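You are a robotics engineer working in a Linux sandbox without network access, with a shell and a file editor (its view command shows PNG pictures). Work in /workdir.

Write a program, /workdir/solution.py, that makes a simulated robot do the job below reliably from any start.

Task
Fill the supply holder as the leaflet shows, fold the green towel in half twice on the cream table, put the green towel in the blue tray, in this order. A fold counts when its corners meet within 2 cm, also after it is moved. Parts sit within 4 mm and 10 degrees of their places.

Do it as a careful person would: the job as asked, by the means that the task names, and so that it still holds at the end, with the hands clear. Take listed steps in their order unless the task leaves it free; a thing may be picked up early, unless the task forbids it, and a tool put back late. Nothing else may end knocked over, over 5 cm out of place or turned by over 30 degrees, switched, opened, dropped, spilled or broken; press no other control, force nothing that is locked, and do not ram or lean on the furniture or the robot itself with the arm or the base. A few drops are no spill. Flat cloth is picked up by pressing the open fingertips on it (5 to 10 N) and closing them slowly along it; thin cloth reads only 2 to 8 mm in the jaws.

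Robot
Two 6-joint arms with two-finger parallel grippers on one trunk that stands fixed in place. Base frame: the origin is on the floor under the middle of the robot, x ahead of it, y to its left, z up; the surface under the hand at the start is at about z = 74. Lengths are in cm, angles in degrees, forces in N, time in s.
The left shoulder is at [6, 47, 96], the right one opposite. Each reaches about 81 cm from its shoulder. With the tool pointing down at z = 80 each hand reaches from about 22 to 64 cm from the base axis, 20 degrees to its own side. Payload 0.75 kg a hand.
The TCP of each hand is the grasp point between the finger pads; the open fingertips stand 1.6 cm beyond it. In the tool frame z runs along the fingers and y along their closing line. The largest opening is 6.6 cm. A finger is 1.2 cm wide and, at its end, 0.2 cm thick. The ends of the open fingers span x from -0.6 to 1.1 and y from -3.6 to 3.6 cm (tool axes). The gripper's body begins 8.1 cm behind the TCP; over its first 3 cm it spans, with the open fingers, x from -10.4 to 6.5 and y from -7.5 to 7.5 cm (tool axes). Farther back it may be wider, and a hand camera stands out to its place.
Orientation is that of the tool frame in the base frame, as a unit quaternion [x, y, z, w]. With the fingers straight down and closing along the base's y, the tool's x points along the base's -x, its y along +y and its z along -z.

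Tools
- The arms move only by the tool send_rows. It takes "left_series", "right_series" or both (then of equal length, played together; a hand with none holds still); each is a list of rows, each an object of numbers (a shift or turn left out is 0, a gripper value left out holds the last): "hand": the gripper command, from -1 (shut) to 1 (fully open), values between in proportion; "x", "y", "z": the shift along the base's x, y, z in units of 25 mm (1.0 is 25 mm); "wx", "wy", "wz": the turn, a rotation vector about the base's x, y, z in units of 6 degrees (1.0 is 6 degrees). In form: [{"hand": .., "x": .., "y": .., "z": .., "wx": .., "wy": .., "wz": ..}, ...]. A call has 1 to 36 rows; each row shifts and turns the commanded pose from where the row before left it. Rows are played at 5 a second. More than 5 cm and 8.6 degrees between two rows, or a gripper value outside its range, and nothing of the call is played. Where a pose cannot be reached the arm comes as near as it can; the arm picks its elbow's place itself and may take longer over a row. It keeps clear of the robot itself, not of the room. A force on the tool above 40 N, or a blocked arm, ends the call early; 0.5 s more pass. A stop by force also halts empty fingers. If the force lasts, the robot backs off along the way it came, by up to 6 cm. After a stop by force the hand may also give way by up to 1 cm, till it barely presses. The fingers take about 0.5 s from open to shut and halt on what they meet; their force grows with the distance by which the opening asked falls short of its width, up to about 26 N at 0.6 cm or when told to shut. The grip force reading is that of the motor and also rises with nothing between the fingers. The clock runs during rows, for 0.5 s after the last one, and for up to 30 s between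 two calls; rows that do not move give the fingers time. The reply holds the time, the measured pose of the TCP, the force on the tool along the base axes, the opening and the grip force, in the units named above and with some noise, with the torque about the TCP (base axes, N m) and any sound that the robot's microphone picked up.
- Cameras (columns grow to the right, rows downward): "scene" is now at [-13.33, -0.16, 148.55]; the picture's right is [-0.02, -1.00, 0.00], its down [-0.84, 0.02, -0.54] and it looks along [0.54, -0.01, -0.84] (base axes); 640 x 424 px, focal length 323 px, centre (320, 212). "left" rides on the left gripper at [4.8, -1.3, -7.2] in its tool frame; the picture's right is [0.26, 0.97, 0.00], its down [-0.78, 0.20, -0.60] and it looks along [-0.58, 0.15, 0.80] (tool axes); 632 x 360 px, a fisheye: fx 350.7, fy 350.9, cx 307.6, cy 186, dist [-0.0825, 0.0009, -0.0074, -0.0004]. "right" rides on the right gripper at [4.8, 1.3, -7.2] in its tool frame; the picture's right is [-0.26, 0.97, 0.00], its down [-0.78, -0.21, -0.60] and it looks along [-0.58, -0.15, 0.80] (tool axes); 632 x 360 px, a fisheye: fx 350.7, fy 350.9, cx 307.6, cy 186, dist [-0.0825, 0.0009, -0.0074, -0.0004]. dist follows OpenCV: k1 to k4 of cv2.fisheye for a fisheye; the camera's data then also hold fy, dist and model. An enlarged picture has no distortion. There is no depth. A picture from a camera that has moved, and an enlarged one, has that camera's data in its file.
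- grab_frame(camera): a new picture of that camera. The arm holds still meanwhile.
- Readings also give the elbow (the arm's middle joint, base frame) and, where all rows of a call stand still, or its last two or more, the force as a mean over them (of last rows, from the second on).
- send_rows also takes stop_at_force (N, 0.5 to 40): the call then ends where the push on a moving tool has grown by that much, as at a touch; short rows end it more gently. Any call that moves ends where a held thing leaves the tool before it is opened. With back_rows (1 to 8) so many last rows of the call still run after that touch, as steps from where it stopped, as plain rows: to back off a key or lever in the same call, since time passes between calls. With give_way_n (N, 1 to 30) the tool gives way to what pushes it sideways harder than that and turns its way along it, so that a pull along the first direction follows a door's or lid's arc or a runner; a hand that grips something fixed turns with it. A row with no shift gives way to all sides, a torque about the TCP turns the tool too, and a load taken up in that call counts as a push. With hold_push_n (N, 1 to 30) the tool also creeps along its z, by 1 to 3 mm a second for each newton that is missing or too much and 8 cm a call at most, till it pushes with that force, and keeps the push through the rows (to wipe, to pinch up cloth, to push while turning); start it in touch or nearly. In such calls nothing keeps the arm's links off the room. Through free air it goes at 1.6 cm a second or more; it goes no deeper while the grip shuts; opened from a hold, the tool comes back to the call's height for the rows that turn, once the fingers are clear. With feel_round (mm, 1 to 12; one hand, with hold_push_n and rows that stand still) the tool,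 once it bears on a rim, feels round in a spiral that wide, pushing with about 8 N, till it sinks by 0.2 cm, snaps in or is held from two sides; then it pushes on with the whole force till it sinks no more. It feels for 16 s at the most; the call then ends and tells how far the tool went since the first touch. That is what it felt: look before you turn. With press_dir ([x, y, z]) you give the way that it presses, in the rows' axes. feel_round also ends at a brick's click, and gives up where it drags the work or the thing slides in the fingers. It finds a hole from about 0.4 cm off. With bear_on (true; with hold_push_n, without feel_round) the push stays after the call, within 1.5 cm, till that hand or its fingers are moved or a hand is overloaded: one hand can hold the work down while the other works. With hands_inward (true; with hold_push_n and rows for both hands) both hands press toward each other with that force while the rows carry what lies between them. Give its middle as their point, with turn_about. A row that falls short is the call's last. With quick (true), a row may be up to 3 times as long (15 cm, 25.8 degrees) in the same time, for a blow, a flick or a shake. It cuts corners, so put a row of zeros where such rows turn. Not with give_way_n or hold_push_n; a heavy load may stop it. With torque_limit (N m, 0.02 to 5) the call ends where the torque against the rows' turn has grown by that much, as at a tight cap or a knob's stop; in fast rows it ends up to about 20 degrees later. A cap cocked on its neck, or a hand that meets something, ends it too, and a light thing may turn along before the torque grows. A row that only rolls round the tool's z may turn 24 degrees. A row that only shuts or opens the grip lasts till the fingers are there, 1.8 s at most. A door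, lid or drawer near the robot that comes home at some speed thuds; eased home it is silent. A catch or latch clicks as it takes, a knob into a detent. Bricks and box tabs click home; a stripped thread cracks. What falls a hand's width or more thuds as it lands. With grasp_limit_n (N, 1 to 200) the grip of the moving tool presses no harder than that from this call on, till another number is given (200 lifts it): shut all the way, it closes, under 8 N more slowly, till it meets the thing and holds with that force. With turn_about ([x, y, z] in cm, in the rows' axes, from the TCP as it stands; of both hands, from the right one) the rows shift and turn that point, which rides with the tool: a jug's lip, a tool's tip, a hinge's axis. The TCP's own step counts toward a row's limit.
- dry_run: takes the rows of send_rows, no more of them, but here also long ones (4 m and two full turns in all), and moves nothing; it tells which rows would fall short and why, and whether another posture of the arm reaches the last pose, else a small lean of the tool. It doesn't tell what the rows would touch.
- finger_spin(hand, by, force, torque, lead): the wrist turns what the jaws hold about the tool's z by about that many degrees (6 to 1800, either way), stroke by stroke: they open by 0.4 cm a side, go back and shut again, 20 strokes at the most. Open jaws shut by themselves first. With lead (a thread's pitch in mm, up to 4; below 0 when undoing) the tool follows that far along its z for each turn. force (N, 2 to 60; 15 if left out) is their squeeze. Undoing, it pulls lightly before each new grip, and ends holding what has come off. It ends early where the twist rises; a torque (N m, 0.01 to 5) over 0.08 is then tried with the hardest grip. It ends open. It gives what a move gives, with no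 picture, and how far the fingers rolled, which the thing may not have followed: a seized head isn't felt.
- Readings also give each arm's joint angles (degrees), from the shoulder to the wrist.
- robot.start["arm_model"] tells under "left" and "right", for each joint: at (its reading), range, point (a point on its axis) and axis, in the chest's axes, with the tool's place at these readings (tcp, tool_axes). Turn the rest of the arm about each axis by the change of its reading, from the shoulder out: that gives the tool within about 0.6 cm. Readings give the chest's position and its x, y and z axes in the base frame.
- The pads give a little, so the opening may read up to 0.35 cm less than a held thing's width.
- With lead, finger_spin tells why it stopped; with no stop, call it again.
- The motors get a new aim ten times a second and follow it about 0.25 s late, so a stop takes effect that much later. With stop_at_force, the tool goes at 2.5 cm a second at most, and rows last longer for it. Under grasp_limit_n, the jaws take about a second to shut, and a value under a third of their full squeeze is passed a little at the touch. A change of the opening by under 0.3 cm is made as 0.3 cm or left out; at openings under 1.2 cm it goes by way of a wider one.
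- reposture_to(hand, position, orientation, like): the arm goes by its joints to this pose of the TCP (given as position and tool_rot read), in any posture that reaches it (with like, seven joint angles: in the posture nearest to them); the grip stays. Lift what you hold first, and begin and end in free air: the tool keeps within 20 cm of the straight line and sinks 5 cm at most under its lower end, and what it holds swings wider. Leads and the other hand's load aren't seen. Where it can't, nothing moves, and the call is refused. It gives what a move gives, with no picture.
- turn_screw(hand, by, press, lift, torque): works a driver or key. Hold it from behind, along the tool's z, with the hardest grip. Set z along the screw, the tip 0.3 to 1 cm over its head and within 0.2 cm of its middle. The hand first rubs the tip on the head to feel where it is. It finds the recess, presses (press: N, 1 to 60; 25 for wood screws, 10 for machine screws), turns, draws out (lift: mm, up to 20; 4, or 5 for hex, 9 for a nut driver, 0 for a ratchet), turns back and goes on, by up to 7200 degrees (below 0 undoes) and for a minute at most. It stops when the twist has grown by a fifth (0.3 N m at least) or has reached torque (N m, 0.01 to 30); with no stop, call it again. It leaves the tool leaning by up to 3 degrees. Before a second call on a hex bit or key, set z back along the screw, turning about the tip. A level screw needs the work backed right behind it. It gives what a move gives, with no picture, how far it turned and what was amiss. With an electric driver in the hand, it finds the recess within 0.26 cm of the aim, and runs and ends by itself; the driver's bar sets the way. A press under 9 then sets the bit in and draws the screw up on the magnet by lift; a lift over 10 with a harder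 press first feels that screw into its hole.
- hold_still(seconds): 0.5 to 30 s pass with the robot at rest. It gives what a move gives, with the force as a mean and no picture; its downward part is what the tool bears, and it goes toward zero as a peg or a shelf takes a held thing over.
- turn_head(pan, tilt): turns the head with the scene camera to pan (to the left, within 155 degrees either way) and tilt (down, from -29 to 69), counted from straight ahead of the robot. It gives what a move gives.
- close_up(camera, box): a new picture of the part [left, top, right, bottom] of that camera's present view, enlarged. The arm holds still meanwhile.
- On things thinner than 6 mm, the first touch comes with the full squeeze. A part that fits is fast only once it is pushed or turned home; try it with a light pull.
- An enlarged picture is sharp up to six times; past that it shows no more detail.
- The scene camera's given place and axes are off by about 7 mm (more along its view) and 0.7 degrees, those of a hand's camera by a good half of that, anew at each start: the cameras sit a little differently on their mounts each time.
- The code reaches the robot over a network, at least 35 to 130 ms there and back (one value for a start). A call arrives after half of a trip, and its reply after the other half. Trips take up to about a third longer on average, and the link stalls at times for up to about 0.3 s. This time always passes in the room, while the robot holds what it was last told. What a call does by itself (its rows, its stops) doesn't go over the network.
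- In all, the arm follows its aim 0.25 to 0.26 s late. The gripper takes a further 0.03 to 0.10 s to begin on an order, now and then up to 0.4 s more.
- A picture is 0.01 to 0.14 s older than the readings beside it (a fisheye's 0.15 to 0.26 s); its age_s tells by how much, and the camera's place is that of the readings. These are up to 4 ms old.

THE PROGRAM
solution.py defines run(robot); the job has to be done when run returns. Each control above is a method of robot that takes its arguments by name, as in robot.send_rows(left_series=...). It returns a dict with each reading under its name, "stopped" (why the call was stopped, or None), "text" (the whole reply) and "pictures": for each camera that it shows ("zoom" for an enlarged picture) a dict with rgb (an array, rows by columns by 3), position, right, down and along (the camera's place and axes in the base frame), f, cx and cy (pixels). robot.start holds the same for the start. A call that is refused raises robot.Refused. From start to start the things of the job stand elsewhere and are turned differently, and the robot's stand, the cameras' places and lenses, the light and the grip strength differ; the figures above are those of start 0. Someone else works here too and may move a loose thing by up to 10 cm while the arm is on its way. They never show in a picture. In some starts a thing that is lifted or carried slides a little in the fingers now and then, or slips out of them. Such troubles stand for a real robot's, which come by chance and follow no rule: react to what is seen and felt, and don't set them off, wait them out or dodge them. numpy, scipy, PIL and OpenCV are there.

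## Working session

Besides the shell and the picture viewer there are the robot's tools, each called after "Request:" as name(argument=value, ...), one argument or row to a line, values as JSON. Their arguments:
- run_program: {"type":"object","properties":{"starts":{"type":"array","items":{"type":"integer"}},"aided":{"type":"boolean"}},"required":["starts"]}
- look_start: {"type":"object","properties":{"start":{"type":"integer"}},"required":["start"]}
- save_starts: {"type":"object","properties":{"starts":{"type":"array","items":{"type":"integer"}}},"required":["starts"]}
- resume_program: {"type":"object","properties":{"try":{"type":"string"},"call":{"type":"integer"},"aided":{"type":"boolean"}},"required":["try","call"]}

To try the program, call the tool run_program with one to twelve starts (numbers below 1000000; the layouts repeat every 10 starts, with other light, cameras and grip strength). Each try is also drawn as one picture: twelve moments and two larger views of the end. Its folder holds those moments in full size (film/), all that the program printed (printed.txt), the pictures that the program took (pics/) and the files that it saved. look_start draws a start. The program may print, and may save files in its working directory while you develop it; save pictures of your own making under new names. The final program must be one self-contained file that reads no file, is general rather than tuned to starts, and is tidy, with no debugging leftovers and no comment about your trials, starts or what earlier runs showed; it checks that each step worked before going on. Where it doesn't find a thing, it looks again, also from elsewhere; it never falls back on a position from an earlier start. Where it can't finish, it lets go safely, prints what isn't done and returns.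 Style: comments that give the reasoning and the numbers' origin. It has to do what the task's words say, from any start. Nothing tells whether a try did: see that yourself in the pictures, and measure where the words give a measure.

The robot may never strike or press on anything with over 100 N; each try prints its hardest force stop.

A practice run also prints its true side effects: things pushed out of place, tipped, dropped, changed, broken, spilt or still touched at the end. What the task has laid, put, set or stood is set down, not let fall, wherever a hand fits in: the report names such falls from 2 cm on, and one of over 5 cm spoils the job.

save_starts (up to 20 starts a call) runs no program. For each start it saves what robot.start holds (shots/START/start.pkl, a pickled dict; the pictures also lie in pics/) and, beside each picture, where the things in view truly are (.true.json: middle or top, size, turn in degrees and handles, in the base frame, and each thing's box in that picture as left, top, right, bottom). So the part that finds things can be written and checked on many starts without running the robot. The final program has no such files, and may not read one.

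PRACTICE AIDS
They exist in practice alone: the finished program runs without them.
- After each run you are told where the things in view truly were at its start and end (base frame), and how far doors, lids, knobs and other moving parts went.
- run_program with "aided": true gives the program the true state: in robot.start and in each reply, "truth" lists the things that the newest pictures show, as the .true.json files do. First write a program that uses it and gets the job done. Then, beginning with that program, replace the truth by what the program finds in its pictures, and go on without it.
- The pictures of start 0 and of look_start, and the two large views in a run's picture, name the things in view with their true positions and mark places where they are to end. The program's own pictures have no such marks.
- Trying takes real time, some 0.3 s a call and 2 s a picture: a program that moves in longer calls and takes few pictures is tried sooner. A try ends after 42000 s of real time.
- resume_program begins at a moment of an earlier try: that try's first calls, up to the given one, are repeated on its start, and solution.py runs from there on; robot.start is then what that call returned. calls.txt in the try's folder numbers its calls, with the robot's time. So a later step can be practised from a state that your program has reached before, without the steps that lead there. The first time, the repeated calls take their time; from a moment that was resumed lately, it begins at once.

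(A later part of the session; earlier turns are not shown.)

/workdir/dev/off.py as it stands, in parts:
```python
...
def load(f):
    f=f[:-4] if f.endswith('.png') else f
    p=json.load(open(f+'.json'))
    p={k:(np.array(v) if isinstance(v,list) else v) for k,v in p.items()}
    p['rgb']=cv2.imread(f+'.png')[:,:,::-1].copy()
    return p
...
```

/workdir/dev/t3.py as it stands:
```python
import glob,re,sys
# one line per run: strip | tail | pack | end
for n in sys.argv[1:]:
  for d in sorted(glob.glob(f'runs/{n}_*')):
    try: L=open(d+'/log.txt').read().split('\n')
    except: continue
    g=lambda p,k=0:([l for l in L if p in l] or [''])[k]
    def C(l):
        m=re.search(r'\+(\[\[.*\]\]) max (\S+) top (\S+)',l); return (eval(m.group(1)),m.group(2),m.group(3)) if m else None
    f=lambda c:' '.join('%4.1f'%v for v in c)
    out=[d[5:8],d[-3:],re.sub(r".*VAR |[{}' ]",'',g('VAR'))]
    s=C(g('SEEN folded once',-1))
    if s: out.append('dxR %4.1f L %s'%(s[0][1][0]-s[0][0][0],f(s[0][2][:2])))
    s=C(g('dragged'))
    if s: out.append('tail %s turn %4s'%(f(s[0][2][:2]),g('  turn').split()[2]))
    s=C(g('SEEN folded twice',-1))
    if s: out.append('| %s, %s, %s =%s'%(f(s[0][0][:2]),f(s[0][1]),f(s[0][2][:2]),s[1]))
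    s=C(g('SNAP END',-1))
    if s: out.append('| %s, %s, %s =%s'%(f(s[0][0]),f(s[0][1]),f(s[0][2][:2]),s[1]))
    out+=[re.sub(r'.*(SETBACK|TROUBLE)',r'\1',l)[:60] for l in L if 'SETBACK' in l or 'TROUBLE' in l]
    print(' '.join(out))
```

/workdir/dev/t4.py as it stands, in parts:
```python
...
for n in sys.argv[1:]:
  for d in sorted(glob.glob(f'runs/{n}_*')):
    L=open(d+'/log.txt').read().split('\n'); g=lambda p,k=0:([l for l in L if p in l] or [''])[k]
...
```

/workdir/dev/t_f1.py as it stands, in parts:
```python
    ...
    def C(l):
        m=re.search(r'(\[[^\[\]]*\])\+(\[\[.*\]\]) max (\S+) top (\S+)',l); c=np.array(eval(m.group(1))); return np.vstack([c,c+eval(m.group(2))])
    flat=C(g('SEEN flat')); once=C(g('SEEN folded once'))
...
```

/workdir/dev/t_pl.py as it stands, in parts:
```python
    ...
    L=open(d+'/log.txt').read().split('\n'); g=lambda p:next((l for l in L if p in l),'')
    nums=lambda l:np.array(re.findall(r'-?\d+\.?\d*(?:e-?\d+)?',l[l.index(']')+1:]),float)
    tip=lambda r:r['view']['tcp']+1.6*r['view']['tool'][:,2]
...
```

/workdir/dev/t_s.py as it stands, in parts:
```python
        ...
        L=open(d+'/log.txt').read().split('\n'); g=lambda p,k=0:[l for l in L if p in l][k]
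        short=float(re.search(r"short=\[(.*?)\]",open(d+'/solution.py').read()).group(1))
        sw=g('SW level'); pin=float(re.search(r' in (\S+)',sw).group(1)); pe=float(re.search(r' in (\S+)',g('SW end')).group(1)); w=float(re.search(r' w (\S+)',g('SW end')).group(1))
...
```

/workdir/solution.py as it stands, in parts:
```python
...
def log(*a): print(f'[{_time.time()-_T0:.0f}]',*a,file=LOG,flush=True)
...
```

View /workdir/pics/m.png

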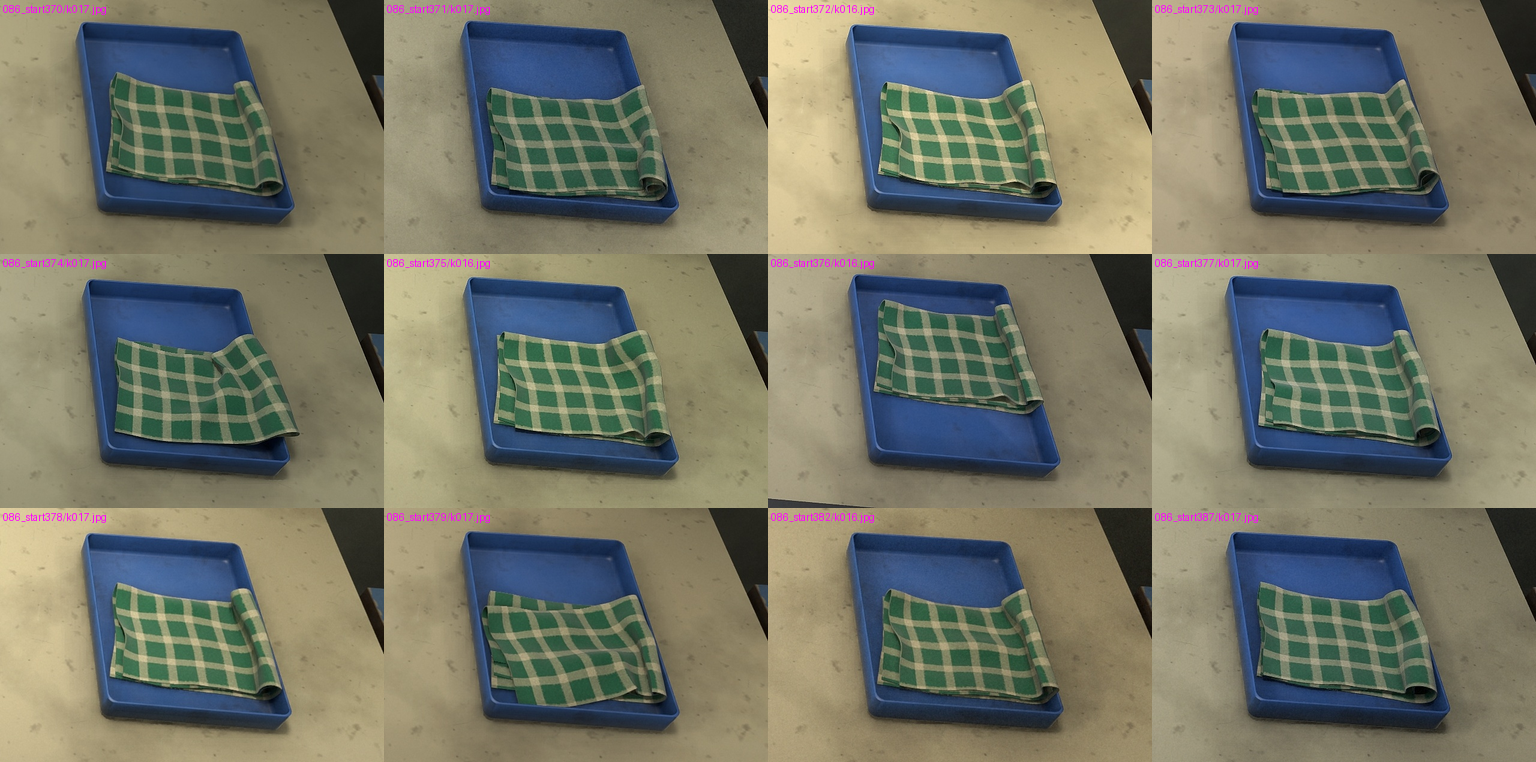

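```bash
cd /workdir; sed -n '/folded once/,/folded twice/p' runs/086_start372/log.txt | cut -c1-250 | tail -42; python3 dev/t3.py 085 086 | cut -c1-230
```

```text
[643] SEEN folded once [15.3 40.4] [ 33.   23.4  33.5 -18.3  47.5 -17.9  47.3  22. ] [35.4, 22.4, 74.1]+[[-0.2, -40.0, 0.1], [0.2, -41.5, 0.0], [0.2, -1.5, 0.0]] max 41.5 top 75.7
[855] SEEN folded once [14.8 40.1] [ 33.3  23.4  34.  -18.2  47.7 -17.5  47.3  22. ] [35.7, 22.3, 74.1]+[[0.0, -40.0, 0.1], [0.4, -41.3, 0.1], [0.1, -1.6, 0.0]] max 41.3 top 75.4
[869]   new towel 0.0
[911]   level [(array([ 39.77, -15.31,  74.21]), array([ 1.73, -0.43, -0.55]), [-1.6, -3.1, 16.4], [0.02, 0.19, -0.04])]
[911]   SW level w 6.02 tilt 1.7 in 5.59 out -0.42 F 3.1 16.4 T -0.02
[914] REC level 0 6.02 [35.7, 22.3, 74.1]+[[0.2, -39.8, 0.1], [0.6, -41.1, 0.1], [0.1, -1.6, 0.0]] max 41.1 top 75.5
[961]   shut [(array([ 40.29, -12.06,  74.25]), 0.6, array([ 9.57, -1.09, -0.33]))]
[961]   SW end w 0.6 tilt 9.6 in 6.13 out 5.54 F 2.8 16.5 T 0.12
[963] REC shut 1 0.6 [35.5, 22.0, 74.1]+[[1.9, -37.3, 3.4], [3.8, -38.6, 0.6], [0.3, -1.4, 0.0]] max 38.8 top 77.5
[1034]   guide [ 0.57 -0.32  0.38] [-5.5, 4.2, 9.0]
[1093]   carried [(array([-0.65,  0.22, -0.94]), 0.26), (array([0.98, 0.48, 0.13]), 0.0)] None
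[1093]   guided [39.85 -3.53 74.5 ] [-5.2, 8.2, 8.7]
[1096] SNAP GUIDED 4 [36.9, 0.7, 74.4]+[[-1.0, -31.8, 17.3], [0.3, -32.0, 15.2], [0.2, -1.4, -0.3]] max 36.2 top 93.0 0.26 [ 39.05 -27.39  90.06]
[1156] SNAP HUNG 5 [36.3, 0.6, 74.2]+[[-0.2, -31.8, 17.6], [1.2, -32.1, 15.5], [0.3, -1.4, -0.1]] max 36.3 top 93.1 0.26 [ 39.12 -27.44  90.17]
[1160] dragged 0 [36.3, 0.6, 74.2]+[[-0.2, -31.8, 17.6], [1.2, -32.1, 15.5], [0.3, -1.4, -0.1]] max 36.3 top 93.1
[1160]   seen [ 34.15   1.4   32.25 -18.2   47.35 -20.    48.05  -0.6 ]
[1160]   turn -7.2 end [40.36  0.26 74.  ]
[1219]   carried [(array([ 0.26, -0.3 , -0.24]), 0.26)] None
[1245]   carried [(array([-0.15,  0.15,  0.24]), 0.26)] None
[1245]   down [-0.58 -3.23  1.74]
[1284] REC pinned 2 0.26 [36.4, 0.3, 74.1]+[[0.5, -1.6, 3.4], [0.9, -6.1, 0.6], [0.2, -1.4, 0.0]] max 6.2 top 77.6
[1284]    tip [39.83 -2.81 74.62] [0.0, 2.0, 5.9]
[1321] REC opened 3 6.48 [36.8, -0.4, 74.1]+[[0.5, 0.2, 0.2], [0.8, -0.4, 2.0], [0.3, -1.4, 0.0]] max 2.3 top 76.3
[1321]    tip [40.77 -0.57 74.68] [1.2, 0.2, 8.2] None
[1358]   before pat [35.61 -1.55 74.  ] [36.7, -0.5, 74.2]+[[0.4, 0.1, 0.2], [0.7, -0.3, 1.6], [0.3, -1.4, -0.1]] max 2.1 top 76.3
[1386]    pat [0.19 0.24 0.71] [-4.1, -6.3, 7.9]
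[1390] REC pat 4 0.0 [36.9, -0.3, 74.1]+[[0.3, 0.2, 0.1], [0.4, -0.3, 1.1], [0.3, -1.4, -0.1]] max 1.6 top 76.3
[1426] SEEN folded twice [14.93 20.36] [ 34.5   0.4  32.1 -19.4  46.6 -20.7  49.   -0.6] [36.7, -0.5, 74.2]+[[0.3, 0.2, 0.2], [0.5, -0.2, 1.3], [0.3, -1.4, -0.1]] max 1.9 top 76.3
085 354 pin:5.4,off:-1.0,lean:48 dxR  0.3 L  0.4 -1.4 tail  0.4 -1.3 turn -6.2 |  0.3 -0.6,  0.3 -1.0  0.9,  0.4 -1.4 =1.5 |  0.2 -0.5  0.1, -0.3 -2.3  0.3,  0.2 -0.7 =2.3 TROUBLE the towel does not lie within the tray
085 355 pin:5.4,off:-1.0,lean:48 dxR  0.2 L  0.1 -1.5 tail  0.2 -1.2 turn -5.2 |  0.9  0.8,  0.6 -0.3  0.9,  0.3 -1.2 =2.1 |  0.9 -0.2  0.2,  0.2 -1.9  0.4,  0.1 -1.1 =2.0 TROUBLE the towel does not lie within the tray
085 356 pin:5.4,off:0.3,lean:48 dxR  0.2 L  0.1 -1.5 tail  0.2 -1.2 turn -7.2 |  0.4 -0.5,  0.3 -0.9  0.5,  0.4 -1.2 =1.3 |  0.1 -0.4  0.3, -0.5 -1.5  1.1,  0.0 -1.6 =1.9 TROUBLE the towel does not lie within the tray
085 357 pin:4.6,off:-1.0,lean:48 dxR  0.2 L  0.1 -1.7 tail  0.3 -1.3 turn -7.2 |  0.5 -1.3,  0.7 -1.6  1.2,  0.4 -1.5 =2.1 | -0.1 -2.1  0.5,  0.0 -2.0  1.2, -0.1 -1.5 =2.3 TROUBLE the towel does not lie within the tray
085 358 pin:4.6,off:-1.0,lean:48 dxR  0.2 L  0.1 -1.5 tail  0.2 -1.2 turn -7.2 |  0.1 -0.8,  0.0 -1.1  0.8,  0.3 -1.3 =1.4 |  0.2 -0.7  0.3, -0.1 -1.4  0.6,  0.3 -0.9 =1.5
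085 359 pin:4.6,off:-1.0,lean:48 dxR  0.2 L  0.1 -1.4 tail  0.2 -1.3 turn -6.2 |  0.6 -0.8,  0.2 -1.3  1.1,  0.4 -1.2 =1.7 |  0.6 -0.7  0.3,  0.0 -1.5  1.1,  0.1 -1.2 =1.9 TROUBLE the towel does not lie within the tray
085 360 pin:4.6,off:-1.0,lean:35 dxR  0.4 L  0.4 -1.4 tail  0.4 -1.3 turn -4.1 |  0.2 -0.8,  0.5 -1.0  1.2,  0.4 -1.4 =1.6 |  0.0 -1.1  0.4,  0.3 -1.2  1.0, -0.3 -1.8 =1.8
085 361 pin:4.6,off:0.3,lean:48 dxR  0.4 L  0.1 -1.4 tail  0.3 -1.2 turn -3.1 |  0.5 -0.6,  0.4 -1.0  0.9,  0.3 -1.3 =1.4 |  0.5 -0.3  0.2,  0.4 -0.3  1.1,  0.1 -0.9 =1.5
085 362 pin:5.4,off:-1.0,lean:48 dxR  0.2 L -0.1 -1.6 tail  0.2 -1.4 turn -6.2 |  0.0 -0.9,  0.1 -1.4  1.0,  0.1 -1.4 =1.7 |  0.1 -0.7  0.3, -0.2 -1.9  1.0,  0.1 -1.0 =2.2 TROUBLE the towel does not lie within the tray
085 363 pin:4.6,off:-1.0,lean:48 dxR  0.2 L  0.2 -1.4 tail  0.3 -1.2 turn -7.2 | -0.3 -0.4, -0.5 -0.8  0.9,  0.3 -1.3 =1.4 | -0.5 -0.3  0.2, -0.6 -0.5  0.8, -0.1 -1.4 =1.4
085 364 pin:5.4,off:-1.0,lean:35 dxR  0.3 L  0.2 -1.5 tail  0.2 -1.3 turn -8.3 | -0.2 -0.8, -0.3 -1.0  0.7,  0.3 -1.3 =1.3 | -0.4 -2.0  0.2, -0.5 -1.9  0.9,  0.1 -0.5 =2.2 TROUBLE the towel does not lie within the tray
085 367 pin:4.6,off:-1.0,lean:35 dxR  0.6 L  0.4 -1.5 tail  0.5 -1.4 turn -5.2 |  0.9  0.1,  1.4 -0.4  1.2,  0.7 -1.3 =1.9 |  0.7  0.0  0.0,  0.3 -0.3 -1.2,  0.1  0.0 =2.2
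086 370 pin:4.6,lean:30 dxR  0.2 L  0.4 -1.4 tail  0.5 -1.2 turn -3.1 |  0.3 -0.3,  0.4 -0.6  1.2,  0.5 -1.2 =1.4 |  0.5 -0.5  0.3,  0.2 -1.2  0.8,  0.2 -0.7 =1.5 TROUBLE the towel does not lie within the tray
086 371 pin:4.0,lean:30 dxR  0.4 L  0.3 -1.5 tail  0.3 -1.5 turn -7.2 | -0.1 -0.2,  0.0 -0.9  1.3,  0.4 -1.5 =1.6 | -0.3 -0.5  0.4, -0.9 -1.7  0.8,  0.0 -1.6 =2.1 TROUBLE the towel does not lie within the tray
086 372 pin:4.6,lean:48 dxR  0.4 L  0.1 -1.6 tail  0.3 -1.4 turn -7.2 |  0.4  0.1,  0.6 -0.2  1.4,  0.5 -1.4 =1.9 |  0.3 -0.3  0.2, -0.6 -2.1  1.1, -0.2 -1.6 =2.4 TROUBLE the towel does not lie within the tray
086 373 pin:4.0,lean:30 dxR  0.2 L  0.4 -1.5 tail  0.5 -1.3 turn -3.1 | -0.1 -0.4, -0.2 -0.8  0.6,  0.6 -1.3 =1.4 | -0.2 -0.5  0.2, -0.8 -1.5  0.6,  0.4 -1.2 =1.8 TROUBLE the towel does not lie within the tray
086 374 pin:4.0,lean:48 dxR  0.2 L  0.2 -1.5 tail  0.2 -1.3 turn -7.2 |  2.2  0.1,  1.2  0.7  0.4,  0.2 -1.4 =2.5 |  2.9  0.7  0.0, -0.3  1.6  0.1,  0.3 -1.2 =3.3 TROUBLE the towel does not lie within the tray
086 375 pin:4.0,lean:48 dxR  0.2 L  0.2 -1.5 tail  0.3 -1.3 turn -5.2 |  0.3  0.0, -0.1 -0.7  0.8,  0.3 -1.3 =1.3 |  0.4 -0.5  0.3, -0.8 -2.2  0.7, -0.1 -1.6 =2.4 TROUBLE the towel does not lie within the tray
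086 376 pin:4.6,lean:48 dxR  0.3 L  0.2 -1.3 tail  0.4 -1.1 turn -4.1 |  0.7  0.1,  0.4 -0.4  1.0,  0.4 -1.2 =1.4 |  0.7 -0.4  0.2, -0.2 -2.0  0.8, -0.1 -1.4 =2.2 TROUBLE the towel does not lie within the tray
086 377 pin:4.0,lean:48 dxR  0.3 L  0.3 -1.4 tail  0.6 -1.1 turn -3.1 |  0.9 -0.8,  1.0 -1.3  1.2,  0.7 -1.2 =2.0 |  0.5 -0.8  0.2,  0.0 -1.5  0.4,  0.4 -0.8 =1.6 TROUBLE the towel does not lie within the tray
086 378 pin:4.0,lean:48 dxR  0.2 L  0.1 -1.6 tail  0.2 -1.4 turn -6.2 |  0.3 -0.3,  0.3 -0.6  1.2,  0.2 -1.5 =1.6 |  0.3 -0.6  0.2, -0.1 -1.4  0.6,  0.0 -1.1 =1.5 TROUBLE the towel does not lie within the tray
086 379 pin:4.6,lean:48 dxR  0.2 L  0.1 -1.5 tail  0.3 -1.2 turn -8.3 |  1.3  0.0,  2.2 -6.5  4.2,  0.4 -1.3 =8.0 |  1.6 -0.4  0.1, -2.5 -2.9 -0.2,  0.4 -0.8 =4.8 TROUBLE the towel does not lie within the tray
086 382 pin:4.0,lean:30 dxR  0.3 L  0.0 -1.6 tail  0.2 -1.5 turn -5.2 |  0.4  0.4,  0.4 -0.5  1.2,  0.3 -1.5 =1.9 |  0.5 -0.5  0.2, -0.5 -2.2  0.7, -0.2 -1.7 =2.4 TROUBLE the towel does not lie within the tray
086 387 pin:4.6,lean:30 dxR  0.2 L  0.3 -1.5 tail  0.5 -1.3 turn -5.2 |  0.0 -0.5, -0.3 -1.0  0.7,  0.5 -1.3 =1.4 |  0.0 -0.3  0.2, -0.3 -0.5  0.6,  0.3 -0.5 =1.0 TROUBLE the towel does not lie within the tray
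```

```bash
cd /workdir && grep -h "REC\|dragged\|turn\|down" runs/086_start374/log.txt runs/086_start379/log.txt | cut -c1-200 | head -40; cat dev/recm2.py
```

```text
[888] REC level 0 6.03 [30.7, 22.3, 74.1]+[[0.9, -39.9, 0.2], [1.0, -41.3, 0.0], [0.2, -1.5, 0.0]] max 41.3 top 75.4
[941] REC shut 1 0.48 [30.6, 21.9, 74.1]+[[3.0, -38.0, 3.2], [5.0, -39.6, 0.0], [0.2, -1.3, 0.0]] max 39.9 top 77.3
[1120] dragged 0 [31.6, 0.1, 74.2]+[[1.4, -32.7, 17.3], [2.1, -33.5, 15.6], [0.2, -1.3, -0.1]] max 37.0 top 93.3
[1120]   turn -7.2 end [40.2   0.36 74.  ]
[1190]   down [-0.42 -3.4   1.63]
[1229] REC pinned 2 0.26 [31.0, 0.5, 74.1]+[[1.6, -4.8, 2.7], [1.3, -7.9, 0.9], [0.2, -1.3, 0.0]] max 8.1 top 77.8
[1265] REC opened 3 6.42 [31.4, 0.1, 74.1]+[[1.8, -4.1, 3.1], [1.9, -8.0, 2.5], [0.1, -1.4, 0.0]] max 8.6 top 77.9
[1354] REC pat 4 0.0 [31.5, 0.4, 74.2]+[[2.4, -0.3, 0.1], [0.7, 0.8, 0.6], [0.2, -1.4, -0.2]] max 2.5 top 77.8
[1689] REC level 5 4.71 [34.3, 0.6, 74.1]+[[2.3, 0.1, 0.1], [1.0, 0.7, 0.4], [0.2, -1.4, 0.0]] max 2.6 top 76.7
[1744] REC shut 6 0.66 [34.3, 0.6, 74.1]+[[2.3, 0.2, 0.1], [1.0, 0.7, 0.5], [0.2, -1.4, 0.0]] max 2.6 top 76.7
[2190] REC pat 7 0.0 [36.7, -26.5, 74.4]+[[2.8, 0.7, 0.1], [-0.4, 1.6, 0.4], [0.2, -1.1, 0.0]] max 3.3 top 79.6
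[847] REC level 0 6.01 [32.8, 22.4, 74.1]+[[0.1, -39.6, 0.1], [0.3, -40.9, 0.1], [0.1, -1.5, 0.0]] max 40.9 top 75.4
[900] REC shut 1 0.29 [32.5, 22.0, 74.2]+[[4.2, -37.5, 2.1], [5.5, -38.1, 0.1], [0.3, -1.2, -0.1]] max 38.5 top 77.4
[1123] dragged 0 [33.2, 1.4, 74.2]+[[0.1, -30.5, 18.5], [2.0, -31.8, 14.8], [0.3, -1.2, -0.1]] max 35.7 top 93.0
[1123]   turn -8.3 end [40.24 -1.24 74.  ]
[1198]   down [-0.69 -3.34  1.64]
[1233] REC pinned 2 0.29 [34.1, 2.8, 74.2]+[[1.0, -2.9, 3.5], [-0.3, -8.0, 0.7], [0.1, -1.3, -0.1]] max 8.0 top 77.9
[1269] REC opened 3 6.43 [34.7, 2.2, 74.2]+[[1.4, -0.2, 0.6], [0.0, -6.9, 3.3], [0.1, -1.3, -0.1]] max 7.6 top 77.6
[1353] REC pat 4 0.0 [34.6, 2.3, 74.1]+[[1.3, -0.2, 0.3], [-0.3, -5.2, 4.1], [0.1, -1.3, -0.1]] max 6.6 top 78.2
[1659] REC level 5 5.33 [34.1, 1.0, 74.1]+[[1.3, 0.2, 0.2], [1.6, -5.8, 4.3], [0.4, -1.2, -0.1]] max 7.4 top 78.4
[1710] REC shut 6 1.12 [34.2, 1.0, 74.1]+[[1.2, 0.1, 0.2], [0.9, -5.2, 4.5], [0.3, -1.2, -0.1]] max 6.9 top 78.6
[2113] REC pat 7 0.0 [36.0, -24.2, 74.7]+[[1.7, -0.5, 0.1], [-2.5, -2.9, -0.2], [0.4, -0.8, -0.2]] max 4.8 top 77.9
import pickle,sys,cv2,numpy as np
# recm2.py out cols scale run:idx ...
out,cols,sc=sys.argv[1],int(sys.argv[2]),float(sys.argv[3]); ims=[]
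for a in sys.argv[4:]:
    n,st,i=a.split(':'); r=pickle.load(open(f'runs/{n}_start{st}/rec.pkl','rb'))[int(i)]
    im=r['view']['rgb'][:,50:582,::-1].copy(); cv2.putText(im,f"{n} {st} {r['name']} {r['width']:.2f}",(100,20),0,.7,(255,0,255),2)
    ims.append(cv2.resize(im,None,fx=sc,fy=sc,interpolation=cv2.INTER_AREA))
ims+=[ims[0]*0]*(-len(ims)%cols)
cv2.imwrite(out,np.vstack([np.hstack(ims[i:i+cols]) for i in range(0,len(ims),cols)]))
```

```bash
cd /workdir && cat > dev/t5.py <<'E'
import glob,re,sys,numpy as np
num=lambda s:np.array([float(x) for x in re.findall(r'-?\d+\.?\d*(?:e-?\d+)?',s)])
def C(l):
    m=re.search(r'(\[[^\[\]]*\])\+(\[\[.*\]\]) max',l); c0=np.array(eval(m.group(1))); return np.vstack([c0,c0+np.array(eval(m.group(2)))])
rows=[]
for n in sys.argv[1:]:
  for d in sorted(glob.glob(f'runs/{n}_*')):
    try:
        L=[l.split('] ',1)[1] for l in open(d+'/log.txt').read().split('\n') if '] ' in l]; g=lambda p,k=0:[l for l in L if p in l][k]
        short=float(re.findall(r'short=\[([\d.]+)',open(d+'/solution.py').read())[-1])
        lev,shut,hung,pin,op,fin=[C(g(k)) for k in('REC level','REC shut','dragged','REC pinned','REC opened','SEEN folded twice')]
        sw0,sw1=num(g('SW level')),num(g('SW end'))
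        tl=num(g('  level',1).split('array')[1]) ; ts=num(g('  shut',1).split('array')[1])
        end=num(g('  turn'))[1:]; turn=num(g('  turn'))[0]; down=num(g('  down'))
        tp,to=num(g('   tip',0))[:3],num(g('   tip',1))[:3]
        w=num(g('SNAP HUNG').split('top')[1])[1]
        r=dict(short=short,x=lev[0,0],C1=(fin[1]-fin[0])[1],C2=(fin[2]-fin[0])[1],
          e0=lev[1,1]-(tl[1]-sw0[0]/2), # true C1 rel outer finger at level
          in0=sw0[2],in1=sw1[2],w1=sw1[0],w=w,
          s1=shut[1,1]-lev[1,1],z1=shut[1,2]-74,sx1=shut[1,0]-lev[1,0],s2=shut[2,1]-lev[2,1],z2=shut[2,2]-74,
          tail=hung[0,1]-end[1],down=down[1]+short,pinned=tp[1]-end[1]+short,slide=pin[0,1]-hung[0,1],p1=(pin[1]-pin[0])[1],p2=(pin[2]-pin[0])[1],trav=to[1]-tp[1],mv=op[0,1]-pin[0,1],lat=(fin[1]-fin[0])[0],turn=turn)
        if not rows: print(' '*8,*['%5s'%k for k in r])
        rows.append(r); print(d[5:8],d[-3:],'',*['%5.1f'%v if k not in('w','w1','short') else '%5.2f'%v for k,v in r.items()])
    except Exception as e: print(d,'skip',repr(e)[:50])
import pickle; pickle.dump(rows,open('/tmp/rows.pkl','wb'))
E
python3 dev/t5.py 078 079 080 085 086
```

```text
         short     x    C1    C2    e0   in0   in1    w1     w    s1    z1   sx1    s2    z2  tail  down pinned slide    p1    p2  trav    mv   lat  turn
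078 300   3.60  32.6  -0.3  -0.9   1.3   5.5   6.1  0.65  0.26   1.7   2.7   2.3   2.2   1.0   0.8   0.1   0.3  -0.1  -2.2  -6.6   2.2  -0.8   0.2  -4.1
078 301   3.60  32.9  -0.6  -1.0   2.4   5.7   5.9  0.38  0.31   2.0   3.5   2.0   1.7   0.4   2.0   0.2   0.3   0.2  -2.2  -7.3   2.2  -0.8  -0.2  -3.1
078 302   3.60  35.4   0.0  -0.4   1.0   5.6   5.9  0.31  0.27   1.4   3.0   2.4   1.8   0.9   0.5   0.3   0.5  -0.2  -1.8  -6.5   2.1  -1.0   0.1  -7.2
078 303   3.60  33.0  -0.9  -1.5   1.9   5.6   6.0  0.75  0.33   1.1   3.1   2.1   1.2   0.1   1.6  -0.3  -0.1   0.1  -1.2  -8.2   2.3  -0.1   2.3  -5.2
078 304   3.60  31.8  -0.2  -0.7   3.4   5.7   6.3  0.64  0.26   2.7   3.7   1.4   2.2   1.3   2.7   0.1   0.2  -0.3  -1.9  -6.5   2.2  -0.6   0.1  -4.1
078 305   3.60  35.4  -2.2   0.0   3.1   5.6   6.0  0.47  0.27   0.4   1.9   1.8   1.8   0.4   1.7   0.1   0.2   0.0  -2.2  -6.1   2.2  -0.7   7.0 -12.0
078 306   3.60  32.9  -0.2  -0.6   2.0   5.6   5.7  0.26  0.26   1.2   3.0   2.5   1.9   0.1   1.5  -0.1   0.2   0.0  -2.1  -6.7   2.3  -0.6   0.8  -4.1
078 307   3.60  38.9   0.2  -0.1   2.1   5.6   5.8  0.28  0.25   1.5   2.6   3.1   1.3   0.1   1.6   0.1   0.4  -0.2  -1.4  -7.5   0.8  -0.7   0.2  -9.3
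runs/078_start308 skip IndexError('list index out of range')
078 309   3.60  31.6   0.0  -1.2   3.0   5.5   6.1  0.36  0.34   2.0   2.9   4.3   2.8   0.1   2.7  -0.1   0.1   0.5  -3.1  -7.7   2.3  -0.6   0.0  -4.1
078 311   3.60  34.0  -0.1  -0.6   2.3   5.6   5.8  0.66  0.26   1.7   3.3   2.6   2.2   0.2   1.8   0.1   0.2  -0.1  -1.8  -6.6   2.2  -0.6   0.7  -4.1
078 314   3.60  32.8  -0.2   0.4   3.6   5.5   5.9  0.23  0.22   2.4   3.7   1.1   3.7   0.8   3.1   0.1   0.2  -0.3  -2.5  -5.9   2.3  -0.8   0.2  -7.2
079 308   4.00  34.5  -1.6  -2.0   1.8   5.4   6.1  0.28  0.25   1.2   3.0   2.2   1.0   0.1   1.5  -0.1   0.3   0.5  -3.4  -8.5   2.3  -0.5  -0.8  -5.2
079 314   4.00  32.9  -1.2  -1.8   3.3   5.7   6.2  0.58  0.29   1.2   2.7   2.0   1.4   0.3   2.8   0.0   0.3   0.3  -3.2  -7.9   2.5  -0.1  -0.5  -9.3
079 320   4.00  33.9  -0.6  -1.1   0.6   5.5   5.6  0.27  0.25   1.3   2.2   3.1   2.3   0.1   0.3   0.3   0.5   0.1  -2.5  -7.0   2.2  -0.5   0.1  -6.2
079 321   4.00  33.2  -0.2  -0.7   1.8   5.6   5.7  0.30  0.28   1.2   1.6   3.0   2.2   0.1   1.2   0.2   0.3  -0.4  -1.8  -6.6   2.2  -0.9   0.4  -9.3
079 322   4.00  34.8  -2.3  -1.4   2.9   5.5   5.6  0.63  0.27   1.3   2.8   1.7   1.8   0.5   1.2   0.1   0.5   0.7  -2.8  -7.2   2.1  -1.0  -0.5 -12.0
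079 323   4.00  33.8   0.5  -0.2   1.7   5.7   6.1  0.29  0.26   2.0   2.6   2.5   1.4   0.1   1.4  -0.1  -0.0   0.0  -4.3  -7.8   2.3  -0.7   1.2  -6.2
079 324   4.00  32.6  -1.0  -1.4   3.0   5.4   5.9  0.66  0.27   2.6   3.7   1.4   2.1   1.4   2.4  -0.0   0.3   0.1  -3.0  -7.2   2.3  -0.2  -0.2  -4.1
079 325   4.00  32.4  -0.5  -1.0   0.8   5.4   6.1  0.69  0.26   2.2   3.5   1.9   2.0   1.5   0.1   0.2   0.4   0.0  -2.3  -6.9   2.2  -0.8  -0.1  -4.1
079 326   4.00  33.2  -0.7  -1.1   1.6   5.7   6.1  0.27  0.27   1.5   2.5   3.2   2.5   0.1   0.9  -0.1   0.3   0.5  -2.8  -7.1   2.4   0.1   0.3  -5.2
079 327   4.00  38.4  -1.1  -1.5   1.8   5.6   6.1  0.61  0.26   2.0   3.5   2.0   1.1   0.3   1.6  -0.1   0.2   0.3  -3.2  -8.1   1.9  -0.4  -0.2  -8.3
079 328   4.00  33.7  -1.0  -1.4   2.3   5.4   5.7  0.62  0.26   1.2   3.2   2.0   1.0   0.3   1.8   0.0   0.3   0.1  -2.9  -7.7   2.2  -0.7  -0.1  -4.1
079 329   4.00  33.2  -0.9  -1.3   2.1   5.5   5.9  0.27  0.27   1.8   2.9   2.9   2.5   0.1   1.7  -0.1   0.3   0.3  -2.9  -7.9   2.2  -0.7   0.4  -4.1
080 330   4.00  32.6  -0.5  -1.2   1.7   5.2   5.5  0.25  0.25   0.8   2.0   3.0   0.9   0.1   1.0   0.1   0.5   0.1  -2.6  -7.7   2.1  -0.9   0.1  -8.3
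080 331   4.00  33.7  -1.0  -1.5   1.3   5.6   6.2  0.79  0.26   1.5   3.3   1.8   1.3   0.7   0.9  -0.1   0.3   0.5  -3.3  -8.1   2.4  -0.2  -0.2  -4.1
080 332   4.00  33.7  -0.9  -1.2   0.6   5.5   5.7  0.36  0.31   2.1   3.4   1.3   2.0   0.7  -0.1   0.0   0.2   0.0  -2.6  -7.0   2.2  -0.7  -0.1  -6.2
080 333   4.00  31.6  -0.3  -0.7   3.0   5.4   5.7  0.29  0.26   1.4   2.6   1.7   1.6   0.1   2.1   0.1   0.4  -0.2  -2.1  -6.8   2.3  -0.6   0.2  -5.2
080 334   4.00  32.9  -0.9  -1.3   2.0   5.6   6.0  0.65  0.27   2.7   3.8   1.5   1.8   1.3   1.4   0.0   0.3   0.0  -2.6  -7.4   2.2  -0.7  -0.1  -5.2
080 335   4.00  30.8  -0.8  -1.1   1.8   5.6   6.1  0.78  0.26   2.0   3.5   1.7   1.1   0.3   1.5   0.1   0.2  -0.3  -2.5  -7.6   2.2  -0.9  -0.1  -7.2
080 336   4.00  33.0  -0.5  -1.0   1.6   5.5   6.1  0.70  0.26   1.2   3.1   2.1   1.0   0.5   1.0   0.0   0.2  -0.2  -2.1  -7.3   2.3  -0.8   0.1  -4.1
080 337   4.00  38.2  -0.9  -1.3   0.7   5.6   5.4  0.27  0.27   1.0   1.5   3.1   2.0   0.1   0.4  -0.1   0.4   0.8  -3.5  -7.6   2.4  -0.1   0.2  -7.2
080 338   4.00  35.1  -0.6  -0.9   2.9   5.9   6.2  0.29  0.26   1.5   2.5   3.2   2.2   0.1   2.6  -0.0   0.4   0.4  -2.7  -7.3   2.3   0.4   0.1  -8.3
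080 339   4.00  34.9  -0.8  -1.2   0.9   5.7   6.3  0.25  0.25   1.8   2.2   3.4   1.4   0.3   0.5   0.1   0.3   1.0  -6.2  -8.5   2.3  -0.6  -0.2  -8.3
080 340   4.00  32.9  -1.2  -1.6   1.6   5.6   6.0  0.68  0.27   1.7   2.7   3.2   2.2   0.3   1.1  -0.0   0.3   0.5  -3.0  -7.6   2.3  -0.8  -0.1  -5.2
080 341   4.00  35.1  -0.8  -1.2   2.2   5.8   5.8  0.30  0.26   1.4   2.4   3.1   2.2   0.1   1.7  -0.0   0.4   0.3  -3.0  -7.2   2.3  -0.2  -0.2  -4.1
085 354   3.75  31.8  -0.5  -0.9   2.8   5.5   5.9  0.24  0.24   2.2   3.5   1.4   1.3   0.1   2.6   0.0   0.2  -0.2  -2.4  -7.2   2.3  -0.7   0.4  -6.2
085 355   3.75  32.9   0.6  -0.4   1.4   5.6   5.8  0.40  0.32   1.3   1.7   4.2   1.4   0.1   0.9   0.0   0.0   0.1  -1.9  -7.6   2.4  -0.5   0.9  -5.2
085 356   3.75  34.3  -0.5  -1.0   1.5   5.5   6.0  0.28  0.24   2.3   3.6   2.4   1.2   0.1   1.2  -0.2   0.2   0.5  -3.5  -8.3   2.3   0.4   0.4  -7.2
085 357   3.75  38.2  -1.3  -1.7   2.1   5.4   5.7  0.62  0.26   1.9   3.4   2.0   1.9   0.4   1.4  -0.4   0.1   0.9  -3.6  -7.7   1.6  -0.8   0.3  -7.2
085 358   3.75  33.2  -0.8  -1.1   1.6   5.8   6.2  0.29  0.26   2.3   3.5   2.1   1.0   0.1   1.1  -0.0   0.1   0.0  -2.6  -7.5   2.3  -0.6   0.1  -7.2
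085 359   3.75  34.2  -0.9  -1.3   1.2   5.5   6.0  0.33  0.31   1.4   2.2   3.8   1.4   0.3   0.5  -0.0   0.0   0.0  -2.1  -7.5   2.3  -0.6   0.5  -6.2
085 360   3.75  34.2  -0.7  -1.0   0.9   5.8   6.0  0.62  0.33   1.7   3.3   2.6   2.3   0.2   0.4   0.0   0.4   0.2  -2.6  -6.9   2.3  -0.6   0.2  -4.1
085 361   3.75  32.6  -0.6  -1.0   1.2   5.5   5.7  0.30  0.28   1.4   3.3   1.5   1.0   0.1   1.0   0.1   0.2  -0.4  -2.3  -7.2   2.3  -0.7   0.6  -3.1
085 362   3.75  34.3  -0.9  -1.3   1.1   5.7   5.9  0.28  0.28   2.1   3.6   1.6   1.1   0.1   0.6  -0.1   0.3   0.4  -3.0  -7.8   2.2  -0.2  -0.1  -6.2
085 363   3.75  33.6  -0.3  -0.7   0.9   5.6   6.0  0.78  0.26   3.4   4.0   1.4   1.1   0.6   0.4   0.2   0.3  -0.1  -2.5  -7.4   2.1  -0.9  -0.3  -7.2
085 364   3.75  32.7  -0.8  -1.0   1.4   5.8   6.4  0.30  0.27   1.9   3.4   2.2   1.2   0.1   1.2   0.1   0.3   0.1  -2.6  -7.6   2.2  -0.8  -0.2  -8.3
085 367   3.75  37.6   0.1  -0.4   2.3   5.5   5.7  0.28  0.28   1.2   2.5   2.7   2.3   0.1   2.0  -0.1   0.1  -0.2  -2.1  -6.5   1.5  -1.2   0.9  -5.2
086 370   3.40  32.0  -0.4  -0.7   1.1   5.5   5.9  0.31  0.29   2.2   3.3   1.8   2.1   0.6   0.5  -0.0   0.1   0.0  -1.9  -6.7   2.3  -0.6   0.3  -3.1
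086 371   3.40  31.7  -0.2  -0.8   2.0   5.5   6.0  0.28  0.28   2.0   3.2   1.6   1.5   0.1   1.7   0.1   0.2   0.1  -2.2  -7.4   2.2  -0.9  -0.1  -7.2
086 372   3.40  35.7   0.2  -0.2   0.8   5.6   6.1  0.60  0.26   2.2   3.5   1.5   2.2   0.7   0.3   0.2   0.3  -0.3  -1.6  -6.1   2.2  -0.7   0.3  -7.2
086 373   3.40  32.5  -0.4  -0.7   1.9   5.4   5.9  0.29  0.25   2.1   3.6   1.8   1.2   0.1   1.3  -0.1   0.0  -0.1  -2.5  -7.4   2.2  -0.8  -0.1  -3.1
086 374   3.40  30.7  -0.4   0.7  -0.1   5.8   6.3  0.48  0.26   1.5   3.3   2.0   1.3   0.1  -0.3   0.0  -0.2   0.4  -4.8  -7.9   2.4  -0.4   2.3  -7.2
086 375   3.40  34.2   0.0  -0.6   2.5   5.4   5.7  0.26  0.26   1.1   2.2   3.1   1.1   0.1   1.8  -0.1   0.1   0.0  -1.9  -7.6   2.2  -0.8   0.3  -5.2
086 376   3.40  32.7   0.1  -0.4   0.9   5.6   6.1  0.62  0.27   1.9   3.5   2.1   1.6   1.0   0.4   0.0   0.1  -0.1  -1.3  -6.6   2.2  -0.8   0.8  -4.1
086 377   3.40  39.1  -0.9  -1.4   1.2   5.7   5.9  0.28  0.28   1.4   1.8   2.9   2.1   0.1   0.4  -0.2  -0.1   0.8  -2.3  -7.8   2.2  -0.7   0.8  -3.1
086 378   3.40  33.5  -0.3  -0.7   0.9   5.6   5.8  0.36  0.31   1.4   2.0   2.4   2.1   0.1   0.4   0.1   0.2   0.1  -2.1  -6.6   2.2  -0.8   0.3  -6.2
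086 379   3.40  32.8  -0.2  -5.4   2.9   5.8   6.4  0.29  0.29   1.7   2.3   3.8   2.4   0.3   2.6   0.1   0.2   1.4  -2.9  -8.0   2.3  -0.6   1.3  -8.3
086 382   3.40  35.3   0.4  -0.5   0.2   5.8   6.4  0.73  0.25   2.0   2.8   2.0   2.0   2.2  -0.2   0.0   0.0   0.0  -2.2  -7.7   2.3  -0.4   0.4  -5.2
086 387   3.40  38.1  -0.4  -0.9   2.6   5.3   5.9  0.74  0.28   0.8   2.3   2.8   1.2   0.1   1.9  -0.2  -0.1   0.0  -2.4  -7.6   0.9  -0.5   0.0  -5.2
```

```bash
cd /workdir && python3 - <<'E'
import pickle,numpy as np
R=[r for r in pickle.load(open('/tmp/rows.pkl','rb')) if abs(r['lat'])<1.25 and r['turn']>-11 and r['C2']<r['C1']]
y=np.array([r['C1'] for r in R]); print(len(R),y.std())
def fit(ks):
    X=np.array([[1]+[r[k] for k in ks] for r in R]); b=np.linalg.lstsq(X,y,rcond=None)[0]; e=y-X@b
    return round(e.std(),3),dict(zip(['1']+ks,b.round(2))),round(np.median(np.abs(e))*1.48,3)
for r in R: r['t']=r['tail']-r['e0']; r['far']=r['x']>37
print(fit(['short']))
for k in R[0]:
    if k not in('C1','C2','short'): print(k,fit(['short',k]))
print(fit(['short','slide','down'])); print(fit(['short','slide','down','t','lat'])); print(fit(['short','p1','p2']))
E
python3 dev/t5.py 084 077 | cut -c1-170; grep -h "down\|tip" runs/086_start37[27]/log.txt runs/085_start357/log.txt| cut -c1-120
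```

```text
53 0.4718641217310366
(np.float64(0.404), {'1': np.float64(3.48), 'short': np.float64(-1.06)}, np.float64(0.381))
x (np.float64(0.399), {'1': np.float64(4.6), 'short': np.float64(-1.09), 'x': np.float64(-0.03)}, np.float64(0.339))
e0 (np.float64(0.403), {'1': np.float64(3.49), 'short': np.float64(-1.06), 'e0': np.float64(-0.01)}, np.float64(0.368))
in0 (np.float64(0.403), {'1': np.float64(2.34), 'short': np.float64(-1.07), 'in0': np.float64(0.21)}, np.float64(0.367))
in1 (np.float64(0.401), {'1': np.float64(4.66), 'short': np.float64(-1.07), 'in1': np.float64(-0.19)}, np.float64(0.368))
w1 (np.float64(0.402), {'1': np.float64(3.54), 'short': np.float64(-1.06), 'w1': np.float64(-0.16)}, np.float64(0.374))
w (np.float64(0.403), {'1': np.float64(3.68), 'short': np.float64(-1.07), 'w': np.float64(-0.6)}, np.float64(0.366))
s1 (np.float64(0.403), {'1': np.float64(3.56), 'short': np.float64(-1.07), 's1': np.float64(-0.03)}, np.float64(0.367))
z1 (np.float64(0.392), {'1': np.float64(4.04), 'short': np.float64(-1.09), 'z1': np.float64(-0.15)}, np.float64(0.364))
sx1 (np.float64(0.392), {'1': np.float64(3.26), 'short': np.float64(-1.09), 'sx1': np.float64(0.13)}, np.float64(0.346))
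s2 (np.float64(0.4), {'1': np.float64(3.27), 'short': np.float64(-1.05), 's2': np.float64(0.1)}, np.float64(0.348))
z2 (np.float64(0.402), {'1': np.float64(3.39), 'short': np.float64(-1.04), 'z2': np.float64(0.09)}, np.float64(0.367))
tail (np.float64(0.404), {'1': np.float64(3.48), 'short': np.float64(-1.06), 'tail': np.float64(-0.0)}, np.float64(0.38))
down (np.float64(0.37), {'1': np.float64(3.63), 'short': np.float64(-1.1), 'down': np.float64(1.25)}, np.float64(0.303))
pinned (np.float64(0.403), {'1': np.float64(3.38), 'short': np.float64(-1.02), 'pinned': np.float64(-0.13)}, np.float64(0.364))
slide (np.float64(0.352), {'1': np.float64(2.8), 'short': np.float64(-0.86), 'slide': np.float64(-0.63)}, np.float64(0.369))
p1 (np.float64(0.389), {'1': np.float64(2.87), 'short': np.float64(-0.79), 'p1': np.float64(0.16)}, np.float64(0.299))
p2 (np.float64(0.377), {'1': np.float64(4.73), 'short': np.float64(-0.85), 'p2': np.float64(0.28)}, np.float64(0.341))
trav (np.float64(0.403), {'1': np.float64(3.55), 'short': np.float64(-1.04), 'trav': np.float64(-0.07)}, np.float64(0.371))
mv (np.float64(0.399), {'1': np.float64(3.09), 'short': np.float64(-0.99), 'mv': np.float64(-0.2)}, np.float64(0.345))
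lat (np.float64(0.336), {'1': np.float64(2.17), 'short': np.float64(-0.74), 'lat': np.float64(0.62)}, np.float64(0.305))
turn (np.float64(0.401), {'1': np.float64(3.53), 'short': np.float64(-1.11), 'turn': np.float64(-0.03)}, np.float64(0.34))
t (np.float64(0.402), {'1': np.float64(3.67), 'short': np.float64(-1.08), 't': np.float64(0.21)}, np.float64(0.371))
far (np.float64(0.398), {'1': np.float64(3.64), 'short': np.float64(-1.1), 'far': np.float64(-0.2)}, np.float64(0.353))
(np.float64(0.346), {'1': np.float64(3.02), 'short': np.float64(-0.92), 'slide': np.float64(-0.49), 'down': np.float64(0.61)}, np.float64(0.329))
(np.float64(0.263), {'1': np.float64(2.12), 'short': np.float64(-0.7), 'slide': np.float64(-0.25), 'down': np.float64(1.19), 't': np.float64(0.18), 'lat': np.float64(0.66)}, np.float64(0.251))
(np.float64(0.377), {'1': np.float64(4.42), 'short': np.float64(-0.8), 'p1': np.float64(0.04), 'p2': np.float64(0.25)}, np.float64(0.351))
         short     x    C1    C2    e0   in0   in1    w1     w    s1    z1   sx1    s2    z2  tail  down pinned slide    p1    p2  trav    mv   lat  turn
084 342   4.25  33.8   0.0  -0.3   1.1   5.4   5.4  0.29  0.27   1.6   3.2   1.7   1.8   0.1   0.4  -0.5  -0.4   0.2  -2.8  -8.9   2.3   0.3   0.7  -2.0
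084 343   4.25  33.2  -0.6  -1.2   1.6   5.4   5.5  0.29  0.26   1.4   2.9   2.3   1.6   0.6   0.7  -0.4  -0.1   0.1  -2.8  -8.1   2.3  -0.4   0.0  -5.2
084 344   4.25  32.5  -0.2  -1.3   1.2   5.8   6.3  0.61  0.26   1.4   3.4   2.3   1.0   0.1   1.1  -0.4  -0.3   0.0  -2.7  -8.5   2.5  -0.5   0.1  -8.3
084 345   4.25  33.7   0.0  -1.3   2.2   5.5   6.1  0.34  0.31   1.2   2.1   3.4   1.5   0.7   1.9  -0.3  -0.2   0.1  -2.9  -8.2   2.5  -0.5   0.0  -7.2
084 346   4.25  34.3  -0.1  -0.6   1.6   5.6   6.0  0.65  0.26   1.9   3.5   2.2   1.0   0.4   1.3   0.2   0.3  -0.5  -2.8  -7.8   2.3  -0.5   0.8  -6.2
084 347   4.25  38.0   0.1  -0.3   3.6   5.5   5.6  0.29  0.27   1.9   3.1   2.1   1.5   0.2   3.0  -0.1   0.1   0.3  -2.5  -7.5   1.5  -0.4   0.3  -7.2
084 348   4.25  33.1  -0.2  -0.8   1.7   5.6   6.2  0.76  0.27   1.2   3.0   2.2   1.1   0.3   1.2  -0.2  -0.1   0.1  -2.7  -8.4   2.5  -0.3   0.4  -7.2
084 349   4.25  33.9  -0.2  -9.1   0.7   5.6   5.8  0.29  0.27   2.6   3.7   1.5   1.3   0.1   0.1   0.2   0.1   0.3  -2.6  -8.0   2.4  -0.7   2.1  -7.2
084 350   4.25  33.2   0.2 -10.7   2.3   5.7   5.9  0.27  0.27   3.9   3.7   0.9   2.0   0.3   1.4  -0.1  -0.3   0.4  -2.4  -8.8   2.3   2.8   1.2  -6.2
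084 351   4.25  32.7  -0.3  -0.8   1.6   5.5   5.7  0.27  0.27   2.8   3.8   1.5   1.2   0.1   1.0  -0.2  -0.2  -0.1  -3.1  -8.4   2.3  -0.7   0.1  -5.2
084 352   4.25  33.5  -0.2  -0.5   1.0   5.6   6.0  0.65  0.29   2.7   3.8   1.5   1.9   1.2   0.3  -0.4  -0.3   0.7  -2.9  -9.3   2.2   0.4   0.2  -3.1
084 353   4.25  30.6   0.1  -0.7   1.8   5.6   6.3  0.73  0.27   1.7   3.4   2.1   1.2   0.3   1.6  -0.1  -0.1  -0.2  -2.7  -8.2   2.5  -0.1   0.3  -7.2
077 235   3.90  33.0  -0.5  -0.9   1.1   5.5   5.8  0.29  0.27   2.3   3.7   1.9   1.8   0.8   0.6   0.1   0.2  -0.1  -2.3  -7.0   2.3  -0.7   0.3  -4.1
077 302   3.90  36.4  -0.3  -0.8   1.3   5.6   6.1  0.27  0.27   1.5   2.1   2.6   1.6   0.1   0.6   0.3   0.6  -0.2  -2.0  -6.9   2.1  -0.7   0.2  -8.0
077 307   3.90  38.4  -0.7  -1.1   2.2   5.4   5.6  0.28  0.28   1.7   3.3   1.5   1.4   0.6   1.8  -0.1   0.1  -0.1  -2.7  -7.4   1.3  -0.7   0.4  -8.0
077 310   3.90  33.7  -0.6  -1.0   2.3   5.7   5.7  0.26  0.26   0.9   2.4   2.7   1.9   0.1   1.8  -0.1   0.3   0.1  -2.9  -7.2   2.1  -0.6   0.7  -5.2
077 311   3.90  34.7  -1.0  -1.3   2.8   5.5   5.9  0.39  0.31   1.9   3.3   1.5   2.1   0.1   1.9   0.0   0.4   0.7  -3.2  -7.2   2.3  -0.2   0.7  -5.2
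077 313   3.90  33.5  -0.8  -1.2   2.2   5.5   5.5  0.29  0.26   1.6   3.1   2.3   1.8   0.1   1.6   0.0   0.3   0.3  -2.9  -7.5   2.4  -0.6   0.8  -5.2
077 314   3.90  32.2  -1.1  -1.4   3.0   5.8   6.4  0.68  0.34   2.7   3.7   1.4   1.4   0.3   2.8   0.0   0.3   0.1  -2.5  -7.9   2.4  -0.5   0.0  -7.2
077 319   3.90  34.7  -0.8  -1.2   1.7   5.7   6.0  0.57  0.31   1.4   2.9   3.7   2.1   0.1   1.5  -0.1   0.4   0.1  -2.9  -7.1   2.3   0.1   0.3  -7.2
[1245]   down [-0.58 -3.23  1.74]
[1284]    tip [39.83 -2.81 74.62] [0.0, 2.0, 5.9]
[1321]    tip [40.77 -0.57 74.68] [1.2, 0.2, 8.2] None
[1087]   down [-0.3  -3.59  1.15]
[1114]    tip [45.63 -3.31 74.59] [-3.8, -2.6, 7.1]
[1148]    tip [46.4  -1.06 74.65] [-5.4, -7.3, 6.1] None
[1084]   down [-0.71 -4.14  0.86]
[1128]    tip [47.75 -3.86 74.85] [0.5, -0.4, 3.5]
[1157]    tip [48.34 -2.23 74.75] [-5.3, -8.1, 8.0] None
```

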